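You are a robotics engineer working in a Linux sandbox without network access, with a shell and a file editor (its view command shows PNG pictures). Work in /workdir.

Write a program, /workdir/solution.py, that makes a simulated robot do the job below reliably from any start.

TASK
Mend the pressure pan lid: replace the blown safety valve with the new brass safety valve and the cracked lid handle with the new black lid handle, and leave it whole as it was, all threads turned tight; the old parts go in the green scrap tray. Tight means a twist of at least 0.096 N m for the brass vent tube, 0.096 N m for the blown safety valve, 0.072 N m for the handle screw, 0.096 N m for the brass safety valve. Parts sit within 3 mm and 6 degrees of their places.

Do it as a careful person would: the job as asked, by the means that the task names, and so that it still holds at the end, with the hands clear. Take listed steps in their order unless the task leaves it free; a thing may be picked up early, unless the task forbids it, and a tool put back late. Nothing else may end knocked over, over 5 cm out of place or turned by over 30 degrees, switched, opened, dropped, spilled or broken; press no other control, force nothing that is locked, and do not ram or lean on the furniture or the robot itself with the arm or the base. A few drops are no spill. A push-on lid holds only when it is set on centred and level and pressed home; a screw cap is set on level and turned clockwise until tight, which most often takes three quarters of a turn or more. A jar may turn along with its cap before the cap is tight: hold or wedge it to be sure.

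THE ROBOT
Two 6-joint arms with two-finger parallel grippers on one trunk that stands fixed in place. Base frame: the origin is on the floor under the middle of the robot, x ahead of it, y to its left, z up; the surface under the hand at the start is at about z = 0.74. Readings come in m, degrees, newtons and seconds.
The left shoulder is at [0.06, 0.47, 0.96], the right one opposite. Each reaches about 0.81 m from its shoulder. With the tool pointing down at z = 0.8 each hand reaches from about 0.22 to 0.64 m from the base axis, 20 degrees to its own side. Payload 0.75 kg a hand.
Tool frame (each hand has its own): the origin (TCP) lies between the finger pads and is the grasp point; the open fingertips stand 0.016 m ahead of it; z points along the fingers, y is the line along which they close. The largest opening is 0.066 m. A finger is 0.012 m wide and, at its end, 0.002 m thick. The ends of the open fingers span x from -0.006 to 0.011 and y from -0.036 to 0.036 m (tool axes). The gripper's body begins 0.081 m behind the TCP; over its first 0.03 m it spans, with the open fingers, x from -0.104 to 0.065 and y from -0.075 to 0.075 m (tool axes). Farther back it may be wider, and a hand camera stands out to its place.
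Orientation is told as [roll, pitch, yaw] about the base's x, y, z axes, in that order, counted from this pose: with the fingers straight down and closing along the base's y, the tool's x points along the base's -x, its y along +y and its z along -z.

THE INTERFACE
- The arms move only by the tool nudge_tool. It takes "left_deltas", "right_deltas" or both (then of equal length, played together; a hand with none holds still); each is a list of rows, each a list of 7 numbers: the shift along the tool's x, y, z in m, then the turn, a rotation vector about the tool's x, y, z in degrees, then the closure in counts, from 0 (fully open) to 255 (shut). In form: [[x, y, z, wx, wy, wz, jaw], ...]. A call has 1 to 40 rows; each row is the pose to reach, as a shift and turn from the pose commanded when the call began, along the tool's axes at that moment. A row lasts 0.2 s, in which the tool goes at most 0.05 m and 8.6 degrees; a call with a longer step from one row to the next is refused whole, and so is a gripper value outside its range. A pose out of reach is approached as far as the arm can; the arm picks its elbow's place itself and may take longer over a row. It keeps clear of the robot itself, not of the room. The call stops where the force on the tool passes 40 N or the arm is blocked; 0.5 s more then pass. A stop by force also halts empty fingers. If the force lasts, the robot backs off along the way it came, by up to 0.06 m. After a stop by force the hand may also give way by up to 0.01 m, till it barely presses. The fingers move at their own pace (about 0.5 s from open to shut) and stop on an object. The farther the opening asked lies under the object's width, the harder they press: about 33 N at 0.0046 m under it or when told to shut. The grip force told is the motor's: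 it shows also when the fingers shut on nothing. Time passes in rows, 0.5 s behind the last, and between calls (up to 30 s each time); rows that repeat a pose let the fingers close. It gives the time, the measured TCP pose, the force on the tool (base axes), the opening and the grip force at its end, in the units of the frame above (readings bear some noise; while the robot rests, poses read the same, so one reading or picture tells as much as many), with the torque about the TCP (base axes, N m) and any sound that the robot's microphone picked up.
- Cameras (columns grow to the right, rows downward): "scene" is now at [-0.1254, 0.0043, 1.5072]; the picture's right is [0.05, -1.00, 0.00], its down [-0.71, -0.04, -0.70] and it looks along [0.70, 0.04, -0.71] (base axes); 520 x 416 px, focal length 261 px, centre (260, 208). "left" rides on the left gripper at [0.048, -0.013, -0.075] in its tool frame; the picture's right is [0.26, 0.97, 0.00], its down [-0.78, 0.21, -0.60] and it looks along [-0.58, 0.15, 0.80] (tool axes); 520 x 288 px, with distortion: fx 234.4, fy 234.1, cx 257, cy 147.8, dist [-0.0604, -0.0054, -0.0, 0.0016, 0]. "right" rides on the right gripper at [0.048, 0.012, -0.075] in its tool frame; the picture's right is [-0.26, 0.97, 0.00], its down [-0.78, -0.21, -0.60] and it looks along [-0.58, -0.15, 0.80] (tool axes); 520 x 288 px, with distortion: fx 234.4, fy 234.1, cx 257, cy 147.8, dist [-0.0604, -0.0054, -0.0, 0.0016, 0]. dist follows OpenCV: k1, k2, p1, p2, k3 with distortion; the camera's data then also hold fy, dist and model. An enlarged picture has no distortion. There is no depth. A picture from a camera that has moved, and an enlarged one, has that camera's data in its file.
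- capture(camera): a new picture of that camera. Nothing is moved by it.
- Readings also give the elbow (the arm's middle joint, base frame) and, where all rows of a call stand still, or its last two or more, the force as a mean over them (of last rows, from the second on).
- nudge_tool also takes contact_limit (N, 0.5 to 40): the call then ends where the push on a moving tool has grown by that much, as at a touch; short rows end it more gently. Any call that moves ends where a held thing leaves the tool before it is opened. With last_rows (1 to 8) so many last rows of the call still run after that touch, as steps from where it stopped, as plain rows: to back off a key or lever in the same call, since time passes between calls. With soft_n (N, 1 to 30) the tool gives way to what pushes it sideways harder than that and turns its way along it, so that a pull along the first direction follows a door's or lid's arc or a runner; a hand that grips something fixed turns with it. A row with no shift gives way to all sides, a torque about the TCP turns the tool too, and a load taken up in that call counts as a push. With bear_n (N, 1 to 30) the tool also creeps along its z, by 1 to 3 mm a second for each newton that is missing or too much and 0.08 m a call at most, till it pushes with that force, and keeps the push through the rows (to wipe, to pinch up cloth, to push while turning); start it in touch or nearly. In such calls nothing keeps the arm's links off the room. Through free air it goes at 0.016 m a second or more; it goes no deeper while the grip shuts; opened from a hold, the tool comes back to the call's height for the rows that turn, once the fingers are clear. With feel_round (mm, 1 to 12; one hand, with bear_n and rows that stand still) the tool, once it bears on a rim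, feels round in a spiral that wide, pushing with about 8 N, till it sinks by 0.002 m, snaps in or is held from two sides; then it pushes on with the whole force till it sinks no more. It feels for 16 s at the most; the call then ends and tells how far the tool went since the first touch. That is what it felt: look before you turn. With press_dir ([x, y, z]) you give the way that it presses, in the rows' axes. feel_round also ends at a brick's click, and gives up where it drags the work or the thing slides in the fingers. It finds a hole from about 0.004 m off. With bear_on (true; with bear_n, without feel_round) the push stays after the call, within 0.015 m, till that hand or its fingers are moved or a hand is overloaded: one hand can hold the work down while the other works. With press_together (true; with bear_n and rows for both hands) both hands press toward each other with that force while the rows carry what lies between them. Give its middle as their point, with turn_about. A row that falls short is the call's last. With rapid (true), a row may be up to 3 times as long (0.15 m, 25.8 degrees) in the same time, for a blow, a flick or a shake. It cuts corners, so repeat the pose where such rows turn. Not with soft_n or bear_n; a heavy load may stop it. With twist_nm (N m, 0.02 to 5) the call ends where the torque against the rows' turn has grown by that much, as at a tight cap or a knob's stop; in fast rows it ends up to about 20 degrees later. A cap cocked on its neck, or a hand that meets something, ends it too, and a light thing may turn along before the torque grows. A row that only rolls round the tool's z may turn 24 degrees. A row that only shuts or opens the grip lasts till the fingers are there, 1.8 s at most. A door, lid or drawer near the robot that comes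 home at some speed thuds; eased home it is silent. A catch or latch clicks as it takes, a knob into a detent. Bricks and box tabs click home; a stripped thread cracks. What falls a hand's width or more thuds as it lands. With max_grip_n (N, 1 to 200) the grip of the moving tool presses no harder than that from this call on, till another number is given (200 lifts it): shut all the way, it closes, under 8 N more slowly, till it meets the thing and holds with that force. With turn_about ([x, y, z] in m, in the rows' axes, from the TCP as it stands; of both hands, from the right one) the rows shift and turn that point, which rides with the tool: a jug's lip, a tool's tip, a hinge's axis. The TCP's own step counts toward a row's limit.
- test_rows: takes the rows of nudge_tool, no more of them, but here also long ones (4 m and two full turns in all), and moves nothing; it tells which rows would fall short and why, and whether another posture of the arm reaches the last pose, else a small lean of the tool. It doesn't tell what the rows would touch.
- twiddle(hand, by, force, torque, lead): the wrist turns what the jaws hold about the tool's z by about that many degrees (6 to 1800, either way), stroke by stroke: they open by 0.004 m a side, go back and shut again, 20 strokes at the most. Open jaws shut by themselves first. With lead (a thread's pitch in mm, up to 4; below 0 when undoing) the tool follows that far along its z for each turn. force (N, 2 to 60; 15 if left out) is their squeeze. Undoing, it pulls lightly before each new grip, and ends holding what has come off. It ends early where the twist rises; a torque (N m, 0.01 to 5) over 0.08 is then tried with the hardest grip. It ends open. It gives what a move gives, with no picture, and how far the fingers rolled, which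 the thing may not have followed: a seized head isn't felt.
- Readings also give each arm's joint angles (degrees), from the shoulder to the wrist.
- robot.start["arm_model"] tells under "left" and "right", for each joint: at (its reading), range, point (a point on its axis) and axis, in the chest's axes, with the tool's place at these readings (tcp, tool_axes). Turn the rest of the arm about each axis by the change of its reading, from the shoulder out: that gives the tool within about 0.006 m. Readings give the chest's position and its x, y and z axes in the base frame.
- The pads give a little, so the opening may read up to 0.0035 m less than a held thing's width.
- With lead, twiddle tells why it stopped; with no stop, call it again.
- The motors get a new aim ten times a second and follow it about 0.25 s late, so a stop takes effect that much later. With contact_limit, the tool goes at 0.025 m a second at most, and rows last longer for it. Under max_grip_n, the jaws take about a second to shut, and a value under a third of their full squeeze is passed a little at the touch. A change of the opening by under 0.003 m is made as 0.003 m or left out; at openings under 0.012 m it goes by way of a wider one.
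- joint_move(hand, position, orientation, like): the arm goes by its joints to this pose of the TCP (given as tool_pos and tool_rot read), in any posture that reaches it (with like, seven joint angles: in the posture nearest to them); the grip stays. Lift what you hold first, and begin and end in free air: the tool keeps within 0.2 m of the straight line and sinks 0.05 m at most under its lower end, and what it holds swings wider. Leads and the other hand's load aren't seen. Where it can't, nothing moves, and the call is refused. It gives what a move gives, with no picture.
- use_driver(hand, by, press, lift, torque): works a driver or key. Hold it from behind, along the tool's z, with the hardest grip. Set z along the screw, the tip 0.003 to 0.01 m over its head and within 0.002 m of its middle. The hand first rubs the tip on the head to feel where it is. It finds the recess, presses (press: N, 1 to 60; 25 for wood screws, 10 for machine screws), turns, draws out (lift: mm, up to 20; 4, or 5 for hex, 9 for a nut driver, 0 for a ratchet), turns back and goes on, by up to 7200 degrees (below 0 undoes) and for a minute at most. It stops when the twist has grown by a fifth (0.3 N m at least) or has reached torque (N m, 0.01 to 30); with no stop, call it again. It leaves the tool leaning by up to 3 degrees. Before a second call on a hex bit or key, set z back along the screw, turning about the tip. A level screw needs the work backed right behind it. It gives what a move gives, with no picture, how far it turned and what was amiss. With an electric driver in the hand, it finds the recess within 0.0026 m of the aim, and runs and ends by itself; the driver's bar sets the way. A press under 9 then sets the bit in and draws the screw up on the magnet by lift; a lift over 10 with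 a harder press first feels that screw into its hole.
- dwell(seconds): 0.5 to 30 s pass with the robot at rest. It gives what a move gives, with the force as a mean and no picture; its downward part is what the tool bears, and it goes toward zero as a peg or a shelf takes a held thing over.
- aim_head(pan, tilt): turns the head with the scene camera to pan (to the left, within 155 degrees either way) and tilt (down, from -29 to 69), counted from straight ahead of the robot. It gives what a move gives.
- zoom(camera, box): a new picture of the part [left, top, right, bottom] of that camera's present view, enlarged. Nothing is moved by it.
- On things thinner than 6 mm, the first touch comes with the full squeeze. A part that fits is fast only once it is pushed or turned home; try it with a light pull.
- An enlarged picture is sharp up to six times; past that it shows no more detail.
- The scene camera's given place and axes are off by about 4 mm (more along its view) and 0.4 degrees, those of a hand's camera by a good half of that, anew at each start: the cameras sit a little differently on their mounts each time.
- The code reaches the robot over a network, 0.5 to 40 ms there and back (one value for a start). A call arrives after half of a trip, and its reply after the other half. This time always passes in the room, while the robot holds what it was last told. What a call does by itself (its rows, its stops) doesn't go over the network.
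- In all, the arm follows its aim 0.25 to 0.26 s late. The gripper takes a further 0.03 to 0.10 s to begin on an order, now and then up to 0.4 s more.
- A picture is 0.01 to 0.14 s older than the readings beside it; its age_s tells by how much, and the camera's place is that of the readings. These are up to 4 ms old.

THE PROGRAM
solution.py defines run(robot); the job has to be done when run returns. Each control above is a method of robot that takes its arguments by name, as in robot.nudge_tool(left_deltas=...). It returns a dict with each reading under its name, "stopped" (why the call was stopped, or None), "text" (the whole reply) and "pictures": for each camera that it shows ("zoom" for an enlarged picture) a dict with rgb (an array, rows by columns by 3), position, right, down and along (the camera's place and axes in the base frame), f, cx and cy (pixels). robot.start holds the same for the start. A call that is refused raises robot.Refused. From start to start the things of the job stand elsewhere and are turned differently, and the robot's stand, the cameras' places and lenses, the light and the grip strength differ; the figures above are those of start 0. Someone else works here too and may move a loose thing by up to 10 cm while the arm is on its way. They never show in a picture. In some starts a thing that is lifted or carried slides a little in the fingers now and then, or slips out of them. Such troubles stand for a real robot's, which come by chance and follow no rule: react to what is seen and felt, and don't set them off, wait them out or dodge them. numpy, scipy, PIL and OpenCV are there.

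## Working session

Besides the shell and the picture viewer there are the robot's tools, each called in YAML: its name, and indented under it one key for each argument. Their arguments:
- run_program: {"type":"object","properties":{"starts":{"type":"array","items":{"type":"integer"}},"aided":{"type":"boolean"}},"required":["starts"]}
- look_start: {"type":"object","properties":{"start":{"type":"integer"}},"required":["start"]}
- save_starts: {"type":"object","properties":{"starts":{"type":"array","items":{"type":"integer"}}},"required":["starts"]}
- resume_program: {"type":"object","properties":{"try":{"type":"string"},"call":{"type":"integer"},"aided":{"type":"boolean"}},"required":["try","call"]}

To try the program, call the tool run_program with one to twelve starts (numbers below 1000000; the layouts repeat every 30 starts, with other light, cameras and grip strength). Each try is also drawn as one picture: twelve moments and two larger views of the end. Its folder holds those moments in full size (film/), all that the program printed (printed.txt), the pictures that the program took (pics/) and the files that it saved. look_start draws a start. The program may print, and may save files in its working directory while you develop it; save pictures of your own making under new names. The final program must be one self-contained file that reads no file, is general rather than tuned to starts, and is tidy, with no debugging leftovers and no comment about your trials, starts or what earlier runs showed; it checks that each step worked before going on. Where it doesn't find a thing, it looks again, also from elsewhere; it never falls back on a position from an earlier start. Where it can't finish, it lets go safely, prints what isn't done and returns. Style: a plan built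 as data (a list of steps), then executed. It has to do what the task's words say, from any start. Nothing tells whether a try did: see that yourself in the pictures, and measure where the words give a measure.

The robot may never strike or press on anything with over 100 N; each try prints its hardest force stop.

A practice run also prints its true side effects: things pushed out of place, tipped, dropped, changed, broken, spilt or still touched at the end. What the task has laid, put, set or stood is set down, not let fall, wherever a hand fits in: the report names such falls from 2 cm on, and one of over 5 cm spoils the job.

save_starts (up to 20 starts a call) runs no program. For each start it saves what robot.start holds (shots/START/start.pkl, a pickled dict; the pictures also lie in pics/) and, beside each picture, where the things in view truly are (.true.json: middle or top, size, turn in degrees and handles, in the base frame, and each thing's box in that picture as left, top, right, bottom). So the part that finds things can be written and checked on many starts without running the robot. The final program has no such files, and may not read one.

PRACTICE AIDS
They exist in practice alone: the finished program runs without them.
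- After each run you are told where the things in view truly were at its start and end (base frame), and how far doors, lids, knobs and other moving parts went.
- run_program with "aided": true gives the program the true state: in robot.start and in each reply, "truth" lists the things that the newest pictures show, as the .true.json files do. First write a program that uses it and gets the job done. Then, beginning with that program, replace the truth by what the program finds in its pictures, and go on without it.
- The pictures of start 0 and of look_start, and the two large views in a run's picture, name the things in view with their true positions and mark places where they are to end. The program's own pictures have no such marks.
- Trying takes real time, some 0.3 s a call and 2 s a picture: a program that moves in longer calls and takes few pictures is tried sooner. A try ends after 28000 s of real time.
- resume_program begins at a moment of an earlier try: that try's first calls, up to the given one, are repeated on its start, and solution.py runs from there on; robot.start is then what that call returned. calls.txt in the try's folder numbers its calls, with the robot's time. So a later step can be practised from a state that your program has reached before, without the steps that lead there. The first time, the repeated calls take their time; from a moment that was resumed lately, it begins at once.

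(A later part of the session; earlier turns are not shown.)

View /workdir/view/pv.png

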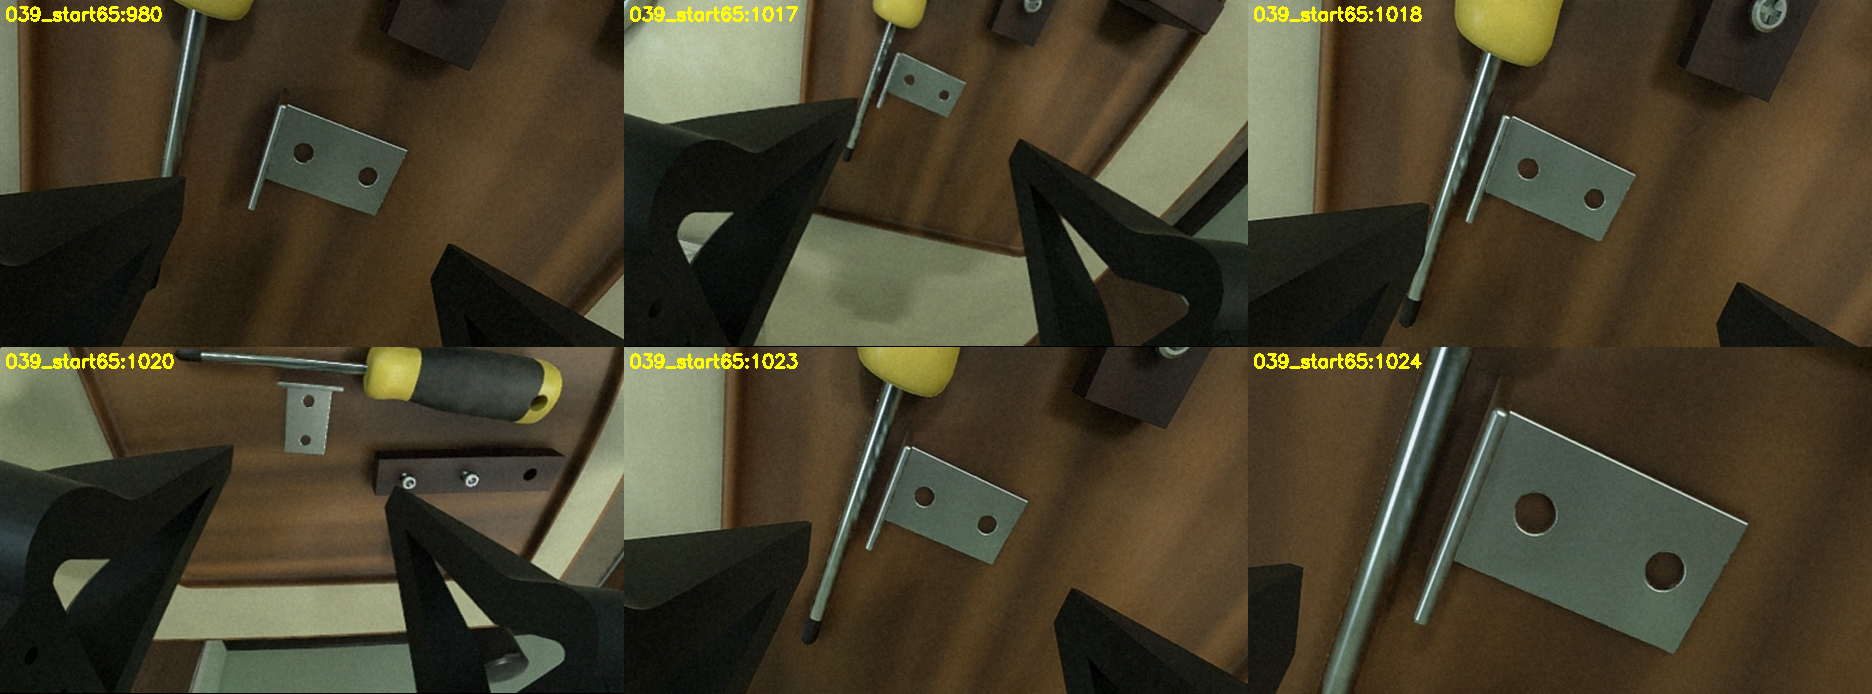

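```bash
cd /workdir && wc -l src/*.py && cat src/70_handling.py
```

```text
   213 src/10_geom.py
   289 src/20_vision.py
    76 src/30_models.py
   416 src/40_arm.py
   143 src/50_things.py
   223 src/60_bench.py
   243 src/65_find.py
   458 src/70_handling.py
   323 src/80_job.py
    65 src/90_plan.py
  2449 total


# ---------------------------------------------------------------- picking up and putting down

Choice = namedtuple("Choice", "cost grip opening seat")
Leg = namedtuple("Leg", "cost arm spot choice")
NO_WAY, HOPELESS, REGRIP = Choice(np.inf, None, None, None), 30.0, 6.0
SPIRAL = [(0, 0, 0)] * 4 + [(0.8 * MM * np.cos(a), 0.8 * MM * np.sin(a), 0) for a in np.arange(5) * 4 * np.pi / 5]


def leaning(up):
    """What it costs to lean the hand so far that the base's z lies along `up` in the tool's axes."""
    lean = np.degrees(np.arccos(np.clip(-up[..., 2], -1, 1)))
    sideways = np.degrees(np.arcsin(np.clip(up[..., 1], -1, 1)))
    return np.where(lean < 56, (lean / 22) ** 2 + (sideways / 9) ** 2, np.inf)


def crowding(arm, tool, width, solids, own):
    """What it costs to come down there, close or open the fingers on a thing and go up, and the opening to use."""
    best, shut = (np.inf, None), carry(tool, hand_points(width + 2.5 * MM))

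    def room(points):
        if clearance(solids + own, points, MM, SWAY) < 0.2 * MM:
            return 0.0
        return min(clearance(solids, points + height * MM * UP, 6 * MM, SWAY) for height in (4, 11, 20, 35))

    least = room(shut)
    strain = np.inf if least < MM else max(arm.strain(tool), arm.strain(shift(0, 0, 0.05) @ tool) - 3)
    for side, extra in ((7 * MM, 0.0), (3 * MM, 1.0)):
        opening = max(width + 2 * side, 0.014)
        if strain + extra < best[0]:
            spare = min(room(carry(tool, hand_points(opening))), least)
            if spare > MM:
                best = min(best, (strain + extra + ((6 * MM - spare) / (2.5 * MM)) ** 2, opening), key=lambda b: b[0])
    return best


class Fitting:
    """A held thing on the way to its seat, from which heights are counted. `error` is how far the camera
    misjudges the thing's place in the fingers."""

    def __init__(self, arm, thing, spot, seat):
        self.arm, self.thing, self.spot, self.seat = arm, thing, spot, seat
        self.error = np.zeros(3)

    @property
    def foot(self):
        return carry(self.thing.seat, self.thing.kind.foot) - self.error

    @property
    def height(self):
        return self.arm.height(self.foot) - self.point(0.0)[2]

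    def point(self, height):
        return carry(self.spot.place(self.seat), self.thing.kind.foot) + height * UP

    def tool(self, height):
        return shift(0, 0, height) @ self.spot.place(self.seat) @ inv(self.thing.seat) @ pose(self.error)

    def holes(self):
        """How far aside the hole of each plate lies."""
        offs = [carry(plate.place, self.seat[:3, 3]) - self.spot.place(self.seat)[:3, 3] for plate in self.spot.plates]
        return np.array(offs or [np.zeros(3)]) * (1, 1, 0)

    def aim(self, height, aside=(0, 0, 0), within=0.35 * MM):
        self.arm.line_up(pose(aside) @ self.tool(height), self.foot, sinking=True, within=within)

    def sink(self, height, spare=0.0):
        return self.arm.sink(self.point(height)[2], self.foot, spare)

    def plumb(self, height):
        self.arm.plumb(self.point(height)[2], self.foot)

    def lift(self, height):
        for _ in range(3):
            if self.height < height - MM:
                self.plumb(height)

    def learn(self):
        """The thing stands on the hole's rim: what it seems higher or lower is an error along the line of sight."""
        ray, off = unit(self.foot - self.arm.mount[:3, 3]), self.height - self.spot.depth
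        if (-1.0 if self.spot.plates else -2.5) * MM < off < 2.5 * MM:
            self.error = self.error + 0.5 * off * ray / (self.arm.place[2, :3] @ ray)


class Hands(Finder):
    """Takes things from wherever they lie to wherever they are to go."""

    def choose(self, arm, thing, place, spot, memo=None):
        """The grip that suits best both to take a thing at a place and to put it at a spot."""
        memo, grips = {} if memo is None else memo, thing.kind.grips
        if "solids" not in memo:
            memo["solids"] = self.solids(thing), [part for part in self.whole(thing)[1] if part.blocks]
        solids, model = memo["solids"]

        def crowded(where, grip):
            key = arm, ((where @ grip.tool).round(4) + 0.0).tobytes(), grip.width
            if key not in memo:
                memo[key] = crowding(arm, where @ grip.tool, grip.width, solids, moved(model, where))
            return memo[key]

        places = np.array([place] + [spot.place(seat) for seat in spot.seats])
        leans = leaning(places[:, 2, :3] @ np.array([grip.tool[:3, :3] for grip in grips]))
        costs = np.array([[grip.cost] for grip in grips]) + leans[:, :1] + spot.fuss * leans[:, 1:]
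        best = Choice(HOPELESS, None, None, None)
        for index, k in zip(*np.unravel_index(np.argsort(costs, axis=None), costs.shape)):
            if costs[index, k] > best.cost - 0.3:
                break
            cost, opening = crowded(place, grips[index])
            if costs[index, k] + cost < best.cost - 0.3:
                cost += costs[index, k] + crowded(places[k + 1], grips[index])[0]
                best = min(best, Choice(cost, grips[index], opening, spot.seats[k]), key=cost_of)
        return best if best.grip else NO_WAY

    def choose_seat(self, arm, thing, spot):
        """The seat of a spot that suits best for a thing as it is held."""
        solids, options = self.solids(), []
        for seat in spot.seats:
            tool = spot.place(seat) @ inv(thing.seat)
            if leaning(tool[2, :3]) < HOPELESS:
                raised = shift(0, 0, 1.5 * MM + spot.depth / 4) @ tool
                cost, opening = crowding(arm, raised, arm.opening + 1.5 * MM, solids, [])
                cost += spot.fuss * leaning(tool[2, :3]) + gap(arm.place, tool)[1] / 180
                options.append(Choice(cost, None, opening, seat))
        return min((choice for choice in options if choice.cost < HOPELESS), key=cost_of, default=NO_WAY)

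    def approach(self, arm, thing, tool, opening, slacks=AT_REST):
        """Bring the open fingers round a thing, looking on the way. `tool` gives their newest goal."""
        top = carry(thing.place, thing.kind.points)
        top = top[np.linalg.norm((top - carry(tool(), TIP))[:, :2], axis=1) < 0.03, 2].max()
        over = top - carry(tool(), TIP)[2] + 6 * MM
        self.travel(arm, shift(0, 0, over + 0.025) @ tool(), opening)
        self.examine(arm, thing, slacks=slacks)
        arm.move(shift(0, 0, over + 2 * MM) @ tool(), pace=0.008)
        for _ in range(3):
            arm.settle(shift(0, 0, over) @ tool())
            self.examine(arm, thing, slacks=slacks)
            if np.linalg.norm(arm.miss(tool(), TIP)[:2]) < 2.5 * MM:
                break
        self.descend(arm, tool())

    def descend(self, arm, goal):
        level = carry(goal, TIP)[2]
        if arm.height() > level + 3 * MM:
            arm.line_up(goal, within=0.7 * MM)
            arm.plumb(level + 2 * MM)
        arm.line_up(goal, sinking=True)
        arm.sink(level)

    def seize(self, arm, thing, choice):
        self.approach(arm, thing, lambda: thing.place @ choice.grip.tool, choice.opening)
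        if not -6 * MM < arm.grip(0.0) - choice.grip.width < 3 * MM or arm.opening < 0.5 * MM:
            thing.misses.append(carry(thing.place, thing.kind.middle))
            self.withdraw(arm, choice.opening)
            raise Lost(thing)

    def withdraw(self, arm, opening):
        arm.grip(opening)
        arm.plumb(arm.height() + 0.018)

    def grasp(self, arm, thing, choice):
        """Close the fingers on a part, which they draw to their middle."""
        self.seize(arm, thing, choice)
        line, thing.hints = arm.place[:3, 1], [(thing.holder, thing.seat)]
        off = carry(arm.place, (0, 0, 0.01)) - carry(thing.place @ choice.grip.tool, (0, 0, 0.01))
        thing.put(arm, pose(line * (line @ off)) @ thing.place)

    def take(self, arm, thing, choice):
        """Grip a thing and lift it. A screw or valve that takes the lid along is left for more undoing."""
        holder = thing.holder
        rooted = holder is self.lid and thing.post
        self.grasp(arm, thing, choice)
        start = carry(arm.place, TIP)
        for heights in ((6, 11), (18, 25)) if rooted else ((24,),):
            for height in heights:
                arm.nudge(start + height * MM * UP)
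            if rooted and self.lid_follows(arm, start):
                for height in (arm.height() - start[2]) * np.array([0.6, 0.25, 0.0]):
                    arm.nudge(start + (height + MM) * UP)
                arm.bear()
                thing.holder, thing.seat = thing.hints[0]
                thing.wound, holder.stray = max(thing.wound, 0.0) + 200, UNSURE
                self.withdraw(arm, choice.opening)
                raise Trouble(f"the {thing.name} is not free yet")
        thing.wound = 0.0
        if holder:
            holder.stray = NUDGED
        self.check_hold(arm, thing)

    def lid_follows(self, arm, start):
        """Whether the lid has come up with a part that was gripped at a point, and hangs from it."""
        lid, rise = self.lid, carry(arm.place, TIP) - start
        views, (riders, model) = arm.views(start, 0.10), self.whole(lid)
        others, about = self.hiders(arm, start, lid, *riders), carry(inv(lid.place), start)
        tipped = lid.place @ twist(np.r_[0, 0, 0, 0, -np.degrees(rise[2] / (about[0] + LID_RADIUS * MM)), 0], about)
        still = find(views, model, lid.place, doubts((2 * MM, 2 * MM, MM), 1.0), about, others)
        lifted = find(views, model, pose(rise) @ tipped, doubts(MM + 0.07 * rise[2], 1.2), about, others)
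        return lifted.score > max(still.score + 0.05, FAIR) and carry(lifted.place, about)[2] > start[2] + 0.6 * rise[2]

    def check_hold(self, arm, thing, views=None):
        """See how a thing sits in the fingers."""
        if arm.opening < 0.5 * MM:
            raise Trouble(f"the {thing.name} has slipped out of the fingers")
        slacks = BY_ITS_HEAD if thing.kind is SCREWS else IN_HAND
        if not self.refit(arm, views or arm.views(thing.focus, thing.kind.spans[-1]), thing, slacks):
            raise Trouble(f"the {thing.name} has shifted in the fingers")

    def lookout(self, arm, thing, above, target):
        """A pose near `above` from which a held thing hides little of its target."""
        marks = target + MM * np.array([(x, y, 0.5) for x in range(-16, 17, 8) for y in range(-16, 17, 8)])
        points, solids, options = self.outline(arm), self.solids(), []
        ahead, aside = np.cross(above[:3, 1], -UP), above[:3, 1] * (1, 1, 0)
        for x, y in product((0, -0.022), (0, -0.035, 0.035)):
            tool = pose(x * ahead + y * aside) @ above
            arm.lens.camera = tool @ arm.mount
            shown = arm.lens.inside(arm.lens.project(marks), 12) & ~hidden(
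                arm.lens.eye, marks, [(hand(arm.opening), tool), (thing.kind.model, tool @ thing.seat)], MM)
            if clearance(solids, carry(tool, points), 0.01) > 8 * MM:
                options.append((shown.mean() - np.hypot(x, y) * 4 - 0.05 * arm.strain(tool), tool))
        return max(options, key=lambda option: option[0], default=(0, above))[1]

    def compare(self, arm, thing, base, target):
        """See a held thing and the place where it is to go in the same pictures."""
        views = arm.views(carry(thing.place, thing.kind.foot), *thing.kind.spans)
        self.sight(arm, views, base, target)
        self.check_hold(arm, thing, views[::-1])

    def put(self, arm, thing, spot, choice):
        """Set a held thing down, or into its hole, and let go."""
        way, base, depth = Fitting(arm, thing, spot, choice.seat), spot.holder, spot.depth
        thing.hints = [(base, choice.seat)] + thing.hints[-1:]
        self.travel(arm, self.lookout(arm, thing, way.tool(depth + 0.035), way.point(depth)))
        if base and not self.sight(arm, arm.views(way.point(depth), 0.16, 0.06), base, way.point(depth)):
            raise Lost(base)
        self.check_hold(arm, thing)
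        self.travel(arm, way.tool(depth + 0.022))
        arm.move(way.tool(depth + 7 * MM), pace=0.006)
        if depth:
            self.plug(way)
        else:
            self.hover(way, looks=3 * (base is self.lid))
            way.aim(0.0, within=MM)
            way.sink(-0.7 * MM)
            if base is self.lid:
                self.trim(arm, thing)
        off = way.point(0.0) - carry(thing.place, thing.kind.foot)
        self.release(arm, thing, base, off if depth else off * UP, choice.opening)

    def hover(self, way, looks=3):
        """Bring a held thing close over its place."""
        arm, height = way.arm, way.spot.depth + 3.5 * MM
        arm.settle(way.tool(height), way.foot)
        for _ in range(looks):
            self.compare(arm, way.thing, way.spot.holder, way.point(way.spot.depth))
            if np.abs(arm.miss(way.tool(height), way.foot) / ([2 * MM] * 3 + [2.5] * 3)).max() < 1:
                return
            arm.settle(way.tool(height), way.foot)

    def plug(self, way):
        """Peck at a hole till a held thing is in it. Give up where something else is in the way or shifts."""
        depth, start = way.spot.depth, way.point(0.0)
        for nudge in SPIRAL:
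            self.hover(way)
            holes = way.holes()
            if np.linalg.norm(holes[0] - holes[-1]) > 2.2 * MM or np.linalg.norm(way.point(0.0) - start) > 0.014:
                break
            if self.peck(way, holes.mean(0) + nudge):
                return self.find_stud(way) if way.spot.plates else None
            if way.height > depth + 3.5 * MM:
                break
            way.lift(depth + 4 * MM)
            if way.spot.plates:
                self.examine(way.arm, way.spot.plates[-1])
        raise Trouble(f"the {way.thing.name} does not go into its place")

    def peck(self, way, aside):
        """Try once to lower a held thing into its hole, or through the plates. Tells whether that worked."""
        depth = way.spot.depth
        way.aim(depth - (MM if way.spot.plates else 0), aside)
        if way.sink(depth - 3.2 * MM) > 1.6 * MM:
            self.compare(way.arm, way.thing, way.spot.holder, way.point(depth))
            way.learn()
            return False
        if way.spot.plates:
            way.aim(depth - 4.5 * MM, way.holes()[0])
            return way.sink(depth - 5.7 * MM) < 2 * MM
        if depth > 5.2 * MM:
            way.plumb(MM)
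        return way.sink(0.0, spare=MM) < max(2 * MM, depth / 3)

    def find_stud(self, way):
        """Under the plates, peck on till a screw's tip has dropped into its stud."""
        way.plumb(STUD_THREAD + 1.5 * MM)
        for count, nudge in enumerate(SPIRAL[2:8]):
            if count:
                way.lift(STUD_THREAD + 2.5 * MM)
            way.aim(STUD_THREAD, nudge)
            if way.sink(-0.5 * MM) < 1.7 * MM:
                return

    def release(self, arm, thing, base, off, opening):
        """Let go of a thing, which then lies `off` from where it was held, and see that it does."""
        arm.bear(2)
        thing.put(base, pose(off) @ thing.place)
        self.withdraw(arm, opening)
        if base:
            base.stray = NUDGED
        self.examine(arm, thing)

    def trim(self, arm, thing):
        """Slide a held part that rests on the lid till it is seen to be in its place."""
        for _ in range(4):
            arm.bear()
            self.compare(arm, thing, self.lid, carry(self.lid.place, thing.kind.foot))
            goal, foot = self.lid.place @ inv(thing.seat), carry(thing.seat, thing.kind.foot)
            if np.abs(arm.miss(goal, foot)[[0, 1, 5]] / (0.6 * MM, 0.6 * MM, 1.2)).max() < 1:
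                return
            arm.line_up(goal, foot)

    def straighten(self, arm, thing):
        """Push a part that lies askew on the lid into its place."""
        choice = self.choose(arm, thing, thing.place, Spot(self.lid, [np.eye(4)]))
        if choice is NO_WAY:
            raise Trouble(f"the fingers have no room at the {thing.name}")
        self.grasp(arm, thing, choice)
        self.trim(arm, thing)
        self.release(arm, thing, self.lid, np.zeros(3), choice.opening)

    def set_down(self, arm, thing):
        """Free a hand: where the thing lies best, or else on the table just as it is held."""
        arm.bear()
        with suppress(Trouble):
            arm.plumb(arm.height() + 0.012)
            self.check_hold(arm, thing)
            stops = self.stopovers(thing, [arm], Spot(self.lid, [np.eye(4)]))
            legs = [Leg(choice.cost + REGRIP * (not stop.depth), arm, stop, choice)
                    for stop in stops for choice in [self.choose_seat(arm, thing, stop)] if choice is not NO_WAY]
            for leg in sorted(legs, key=cost_of)[:2]:
                with suppress(Trouble):
                    if thing.holder is arm:
                        self.put(arm, thing, leg.spot, leg.choice)
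        if thing.holder is arm and arm.grip(0.0) > 0.5 * MM:
            with suppress(Trouble):
                seat = self.free_seats(thing, None, thing.kind.rests[0], [arm], [0], 0.07)[0]
                way = carry(seat - thing.place, thing.kind.middle)
                lowest = carry(arm.place, self.outline(arm))[:, 2].min()
                self.travel(arm, shift(*way[:2], TABLE + 0.025 - lowest) @ arm.place)
            for level in np.arange(arm.height(), TABLE + 2 * MM, -4 * MM):
                if arm.sink(level) > 3.5 * MM:
                    break
            arm.bear()
            arm.grip(arm.opening + 0.012)
        if thing.holder is arm:
            thing.put(None, thing.place)
            thing.lost = True

    def stopovers(self, thing, arms, spot):
        """Spots to take a new grip at, first those where a thing lies most nearly as it has to end."""
        wanted, kind = spot.place(spot.seats[0])[2, :3], thing.kind
        stops = [self.rack(thing)] if kind.thread and spot.holder is self.lid else []
        for rest in sorted(kind.rests + kind.slants, key=lambda rest: angle_between(rest[2, :3], wanted)):
            headings = (0, 30) if kind.thread and abs(rest[2, 2]) > 0.99 else range(0, 360, 45)
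            seats = self.free_seats(thing, None, rest, arms, headings, 0.07, 3 if kind.thread else 6)
            stops += [Spot(None, [seat @ spin(angle) for angle in kind.spins]) for seat in seats]
        return stops

    def rack(self, thing):
        """The first hole of the rack that is free and takes a screw or valve."""
        holes = RACK_HOLES[2:] if thing.kind is VALVES else RACK_HOLES[1::-1]
        others = [other.focus for other in self.known(thing)
                  if other.kind.thread and other.holder not in self.arms]
        x = max((x * MM for x, _ in holes),
                key=lambda x: min([0.012] + [np.linalg.norm(carry(self.tray.place, (x, 0, 0.02)) - p) for p in others]))
        depth = min(-thing.kind.foot[2], (RACK_TOP - 4) * MM)
        height = RACK_TOP * MM - depth - thing.kind.foot[2]
        return Spot(self.tray, [flat(x, 0, height, heading) for heading in range(0, 360, 30)], depth)

    def next_leg(self, thing, arm, spot):
        """Which hand takes a thing where next, on the easiest way to a spot that `arm` is to put it at."""
        memo = {}

        def first_leg(stop, onward):
            if thing.holder in self.arms:
                choices = {thing.holder: self.choose_seat(thing.holder, thing, stop)}
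            else:
                choices = {one: self.choose(one, thing, thing.place, stop, memo)
                           for one in self.arms if one.distance(thing.focus) < 0.72}
            options = [Leg(choice.cost + onward, one, stop, choice)
                       for one, choice in choices.items() if one is arm or stop is not spot]
            return min(options, key=cost_of, default=Leg(np.inf, arm, stop, NO_WAY))

        best, goals = first_leg(spot, 0.0), {spot: 0.0}
        stops = self.stopovers(thing, {arm, self.nearest_arm(thing.focus)}, spot) if best.cost > 1.5 * REGRIP else []
        for legs in (1, 2, 3):
            reached = {}
            for stop in stops:
                if best.cost < (2 * legs - 0.5) * REGRIP:
                    return best
                onward = REGRIP + min([self.choose(arm, thing, stop.place(stop.seats[0]), goal, memo).cost + rest
                                       for goal, rest in goals.items()], default=np.inf)
                if onward < best.cost:
                    best = min(best, first_leg(stop, onward), key=cost_of)
                    reached[stop] = onward
            goals = dict(sorted(reached.items(), key=lambda item: item[1])[:8])
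            stops = [stop for stop in stops if stop not in reached]
        if best.cost == np.inf and thing.holder in self.arms:
            best = min((first_leg(stop, 0.0) for stop in self.stopovers(thing, [thing.holder], spot)), key=cost_of)
        if best.cost == np.inf:
            raise Trouble(f"no hand finds a way to take the {thing.name} there")
        return best

    def bring(self, thing, arm, spot):
        """Take a thing to a spot, with stops to turn it or to change hands where that is needed."""
        for _ in range(5):
            leg = None
            if thing.holder not in self.arms:
                viewer = self.nearest_arm(thing.focus, arm)
                if gap(viewer.place, pose(thing.focus))[0] > 0.06 or thing.viewer is not viewer:
                    self.visit(viewer, thing)
                leg = self.next_leg(thing, arm, spot)
                if leg.arm is not viewer:
                    self.visit(leg.arm, thing)
                self.take(leg.arm, thing, leg.choice)
                leg = leg._replace(choice=self.choose_seat(leg.arm, thing, leg.spot))
            if not leg or leg.choice is NO_WAY:
                leg = self.next_leg(thing, arm, spot)
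            self.put(leg.arm, thing, leg.spot, leg.choice)
            if leg.spot is spot:
                return
        raise Trouble(f"the {thing.name} could not be turned the right way up")

    def drag_lid(self, goal):
        """Slide the lid along the table."""
        arm, lid = self.left, self.lid
        choice = self.choose(arm, lid, lid.place, Spot(None, [goal]))
        if choice is NO_WAY:
            raise Trouble("the lid is out of reach")
        self.seize(arm, lid, choice)
        hold = inv(arm.place) @ lid.place
        try:
            arm.move(shift(0, 0, MM) @ goal @ inv(hold), pace=0.006, turn_pace=1.5)
            arm.bear()
        finally:
            there = arm.place @ hold
            lid.seat = pose(carry(there, lid.kind.focus) * (1, 1, 0) + TABLE * UP) @ spin(yaw_of(there)) @ pose(
                -lid.kind.focus * (1, 1, 0))
            lid.stray = (3 * MM, 3.0)
            self.withdraw(arm, choice.opening)
        self.examine(arm, lid)

    def can_slide(self, goal):
        """Whether the lid has room to slide to a place."""
        shadow = np.vstack([samples(LID[:1], 0.02), samples(HANDLE[4:5], 0.02)]) * (1, 1, 0) + 9 * MM * UP
        grip, solids, rooms = samples(HANDLE[2:4], 0.02) * (1, 1, 0) + 0.03 * UP, self.solids(self.lid), []
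        for share in np.linspace(0, 1, 5):
            low, high = (carry(between(self.lid.place, goal, share), points) for points in (shadow, grip))
            rooms.append(min(self.room(low, solids).min(), self.room(high, solids).min(), self.brink(low).min()))
        return min(rooms) > min(0.018, rooms[0] - 2 * MM)
```

```bash
cd /workdir && cat src/50_things.py
```

```text
# ---------------------------------------------------------------- what is known of the things

Grip = namedtuple("Grip", "tool width cost")
Thread = namedtuple("Thread", "pitch length period width opening leeway press twist")
Post = namedtuple("Post", "seat tool half rest")


def grips(pinches, pads):
    """All ways to hold a thing, each as the tool's pose in the thing's frame. A pinch is a point, the line
    to close along, the width there and a cost; a pad is where that point lies on the fingers, and a cost."""
    for point, line, width, cost in pinches:
        for y in (unit(line), -unit(line)):
            for angle in np.arange(0, 360, 7.5):
                x = turn(y * angle) @ unit(np.cross(y, UP + (1e-6, 0, 0)))
                rot = np.array([x, y, np.cross(x, y)]).T
                for across, deep, extra in pads:
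                    tool = pose(np.array(point) * MM - rot @ (TIP + (across * MM, 0, -deep * MM)), rot)
                    yield Grip(tool, width * MM, cost + extra)


def round_about(point, angles, width, cost=0.0):
    return [(point, turn((0, 0, angle))[:, 0], width, cost) for angle in angles]


class Kind:
    """One sort of thing: where to look at it (`focus`, in pictures so high), the point that goes first into
    its seat (`foot`), how to hold it, which of its sides can lie down, and from what slant it rocks onto the first."""

    def __init__(self, model, focus, spans, foot=(0, 0, 0), pinches=(), pads=(), downs=(), thread=None, slants=()):
        self.model, self.spans, self.thread = model, spans, thread
        self.focus, self.foot = np.array(focus) * MM, np.array(foot) * MM
        self.grips = list(grips(pinches, pads))
        self.spins = range(0, 360, thread.period or 30) if thread else [0]
        corners = np.vstack([part.points for part in model])
        self.size = np.ptp(corners, axis=0).max()
        self.points = samples(model, self.size / 16)
        self.body = np.vstack([part.middle + 0.6 * (samples([part], self.size / 5) - part.middle)
                               for part in model if part.blocks])
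        faces, self.middle = ConvexHull(corners).equations[:, :3], (corners.min(0) + corners.max(0)) / 2

        def lying(tilt):
            return shift(*-carry(tilt, self.middle)[:2], -carry(tilt, corners)[:, 2].min()) @ tilt

        self.rests = [lying(pose(rot=align(faces[(faces @ unit(down)).argmax()], -UP))) for down in downs]
        self.slants = [lying(pose(rot=turn((slant, 0, 0))) @ self.rests[0]) for slant in slants]
        self.leans = [lying(pose(rot=turn((0, tilt, 0))) @ spin(angle)) for tilt in (0, 22, 45, 65, 90, 115, 135, 158)
                      for angle in range(0, thread.period or 1, 30)] if thread else self.rests

    def turned(self, postures):
        """Postures in all the headings, some degrees apart, in which they look different."""
        def period(posture):
            return self.thread.period or 1 if self.thread and abs(posture[2, 2]) > 0.99 else 360
        step = 15 if self.size < 0.1 else 5
        return [spin(heading) @ posture for posture in postures for heading in range(0, period(posture), step)]


X, Y = np.eye(3)[:2]
SCREWS = Kind(SCREW, (0, 0, -4), (0.10, 0.036), (0, 0, -18), round_about((0, 0, 1.5), range(0, 180, 30), 9.0),
              [(2.8, 4, 0), (5, 3.5, 0.8), (2.8, 2.2, 0.8), (5, 2, 1.4)], [(1, 0, -0.1), UP],
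              Thread(0.8 * MM, 4.8 * MM, None, 9 * MM, 0.013, 1.2 * MM, 6, 0.13))
VALVES = Kind(VALVE, (0, 0, 3), (0.10, 0.04), (0, 0, -7),
              round_about((0, 0, 5.5), (30, 90, 150), 17.9) + round_about((0, 0, 5.5), (0, 60, 120), 20.7, 2.0),
              [(2, 6, 0), (4, 4, 0.4), (5, 2.5, 1.0)], [-UP, (0.866, 0.5, 0), UP],
              Thread(1.3 * MM, 4.0 * MM, 60, 18 * MM, 0.028, 1.6 * MM, 14, 0.2))
GUARDS = Kind(GUARD, (105, 0, 54), (0.11, 0.055), (98, 0, 50),
              [((122, 0, 63), Y, 33.6, 0), ((100, 0, 51), Y, 26, 3), ((88, 0, 51), UP, 2, 3), ((122, 0, 64), X, 2, 3)],
              [(2.5, 6, 0), (4, 3, 1)], [-UP, X, Y, -Y, (-0.41, 0, 0.91)])
HANDLES = Kind(HANDLE, (112, 0, 48), (0.2, 0.075), (98, 0, 36),
               [((x, 0, z), line, width, cost) for x, z, cost in ((112, 44, 0), (140, 41, 0.3), (175, 41, 0.5))
                for line, width in ((Y, 30), (UP, 16))] + [((240.5, 0, 8), X, 15.3, 3)],
               [(3, 5.5, 0), (4, 3, 1)], [(-0.2, 0, -1), Y, -Y, UP], slants=(-14, 14))
LIDS = Kind(LID, (85, 0, 45), (0.2, 0.06), pinches=[((95, 0, 40), Y, 30, 0)], pads=[(3, 10, 0), (3, 3, 1)])
TRAYS = Kind(TRAY, (-50, 0, 19), (0.2, 0.06))
SCRAPS = Kind(SCRAP, (0, 0, 15), (0.3,))
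DRIVERS = Kind(DRIVER, (-50, 0, 15), (0.2,))


STEEL = (-0.5, 0.5), (-0.1, 0.3), (28, 256)
BRASS = (0.4, 1.6), (0.15, 0.7), (25, 256)
SOOTY = (-0.3, 0.6), (-0.1, 0.35), (0, 80)
BLACK = (-0.6, 0.35), (-0.1, 0.3), (0, 80)
FADED = (-0.2, 0.5), (-0.1, 0.25), (25, 140)


def work_pose(x, z, lean=0.0):
    return shift(x * MM, 0, z * MM) @ pose(rot=turn((0, -lean, 0)) @ DOWNWARD) @ shift(0, 0, -TIP[2])


INNER = Post(shift(86 * MM, 0, 52 * MM), work_pose(87.2, 52.4), 19, 0)
OUTER = Post(shift(110 * MM, 0, 52 * MM), work_pose(110.2, 53.6, 8), 19, 4)
VENT = Post(shift(46 * MM, 0, 36.4 * MM), work_pose(47, 39.3), 30, 0)


class Thing:
    """A thing and its `seat` on its `holder`: a tray, the lid, an arm or, without one, the table."""

    def __init__(self, name, kind, tint=None, holder=None, seat=None, post=None, seen=True):
        self.name, self.kind, self.tint, self.holder, self.seat, self.post = name, kind, tint, holder, seat, post
        self.seen, self.lost, self.tries = seen, False, 0
        self.viewer, self.stray, self.face, self.hints, self.misses = None, None, None, [], []
        self.wound = self.full if post and holder else 0.0

    @property
    def full(self):
        """The degrees that take a screw or valve from the start of its thread to its seat; `wound` counts them."""
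        return 360 * self.kind.thread.length / self.kind.thread.pitch

    @property
    def rise(self):
        return self.seat[2, 3] - self.post.seat[2, 3]

    @property
    def place(self):
        return self.seat if self.holder is None else self.holder.place @ self.seat

    @property
    def focus(self):
        return carry(self.place, self.kind.focus)

    def put(self, holder, place):
        self.holder, self.seat = holder, place if holder is None else inv(holder.place) @ place


class Spot:
    """Where a thing is to go: any of some seats on a holder, `depth` deep in a hole, which may lead through
    some loose `plates`. A hole wants an upright hand."""

    def __init__(self, holder, seats, depth=0.0, plates=()):
        self.holder, self.seats, self.depth, self.plates = holder, seats, depth, plates
        self.fuss = 3.2 if depth else 1.0

    def place(self, seat):
        return seat if self.holder is None else self.holder.place @ seat


class Lost(Trouble):
    """A thing is not where it was thought to be."""

    def __init__(self, thing):
        super().__init__(f"the {thing.name} is not where it was")
        thing.lost, thing.hints = True, [(thing.holder, thing.seat)]
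```

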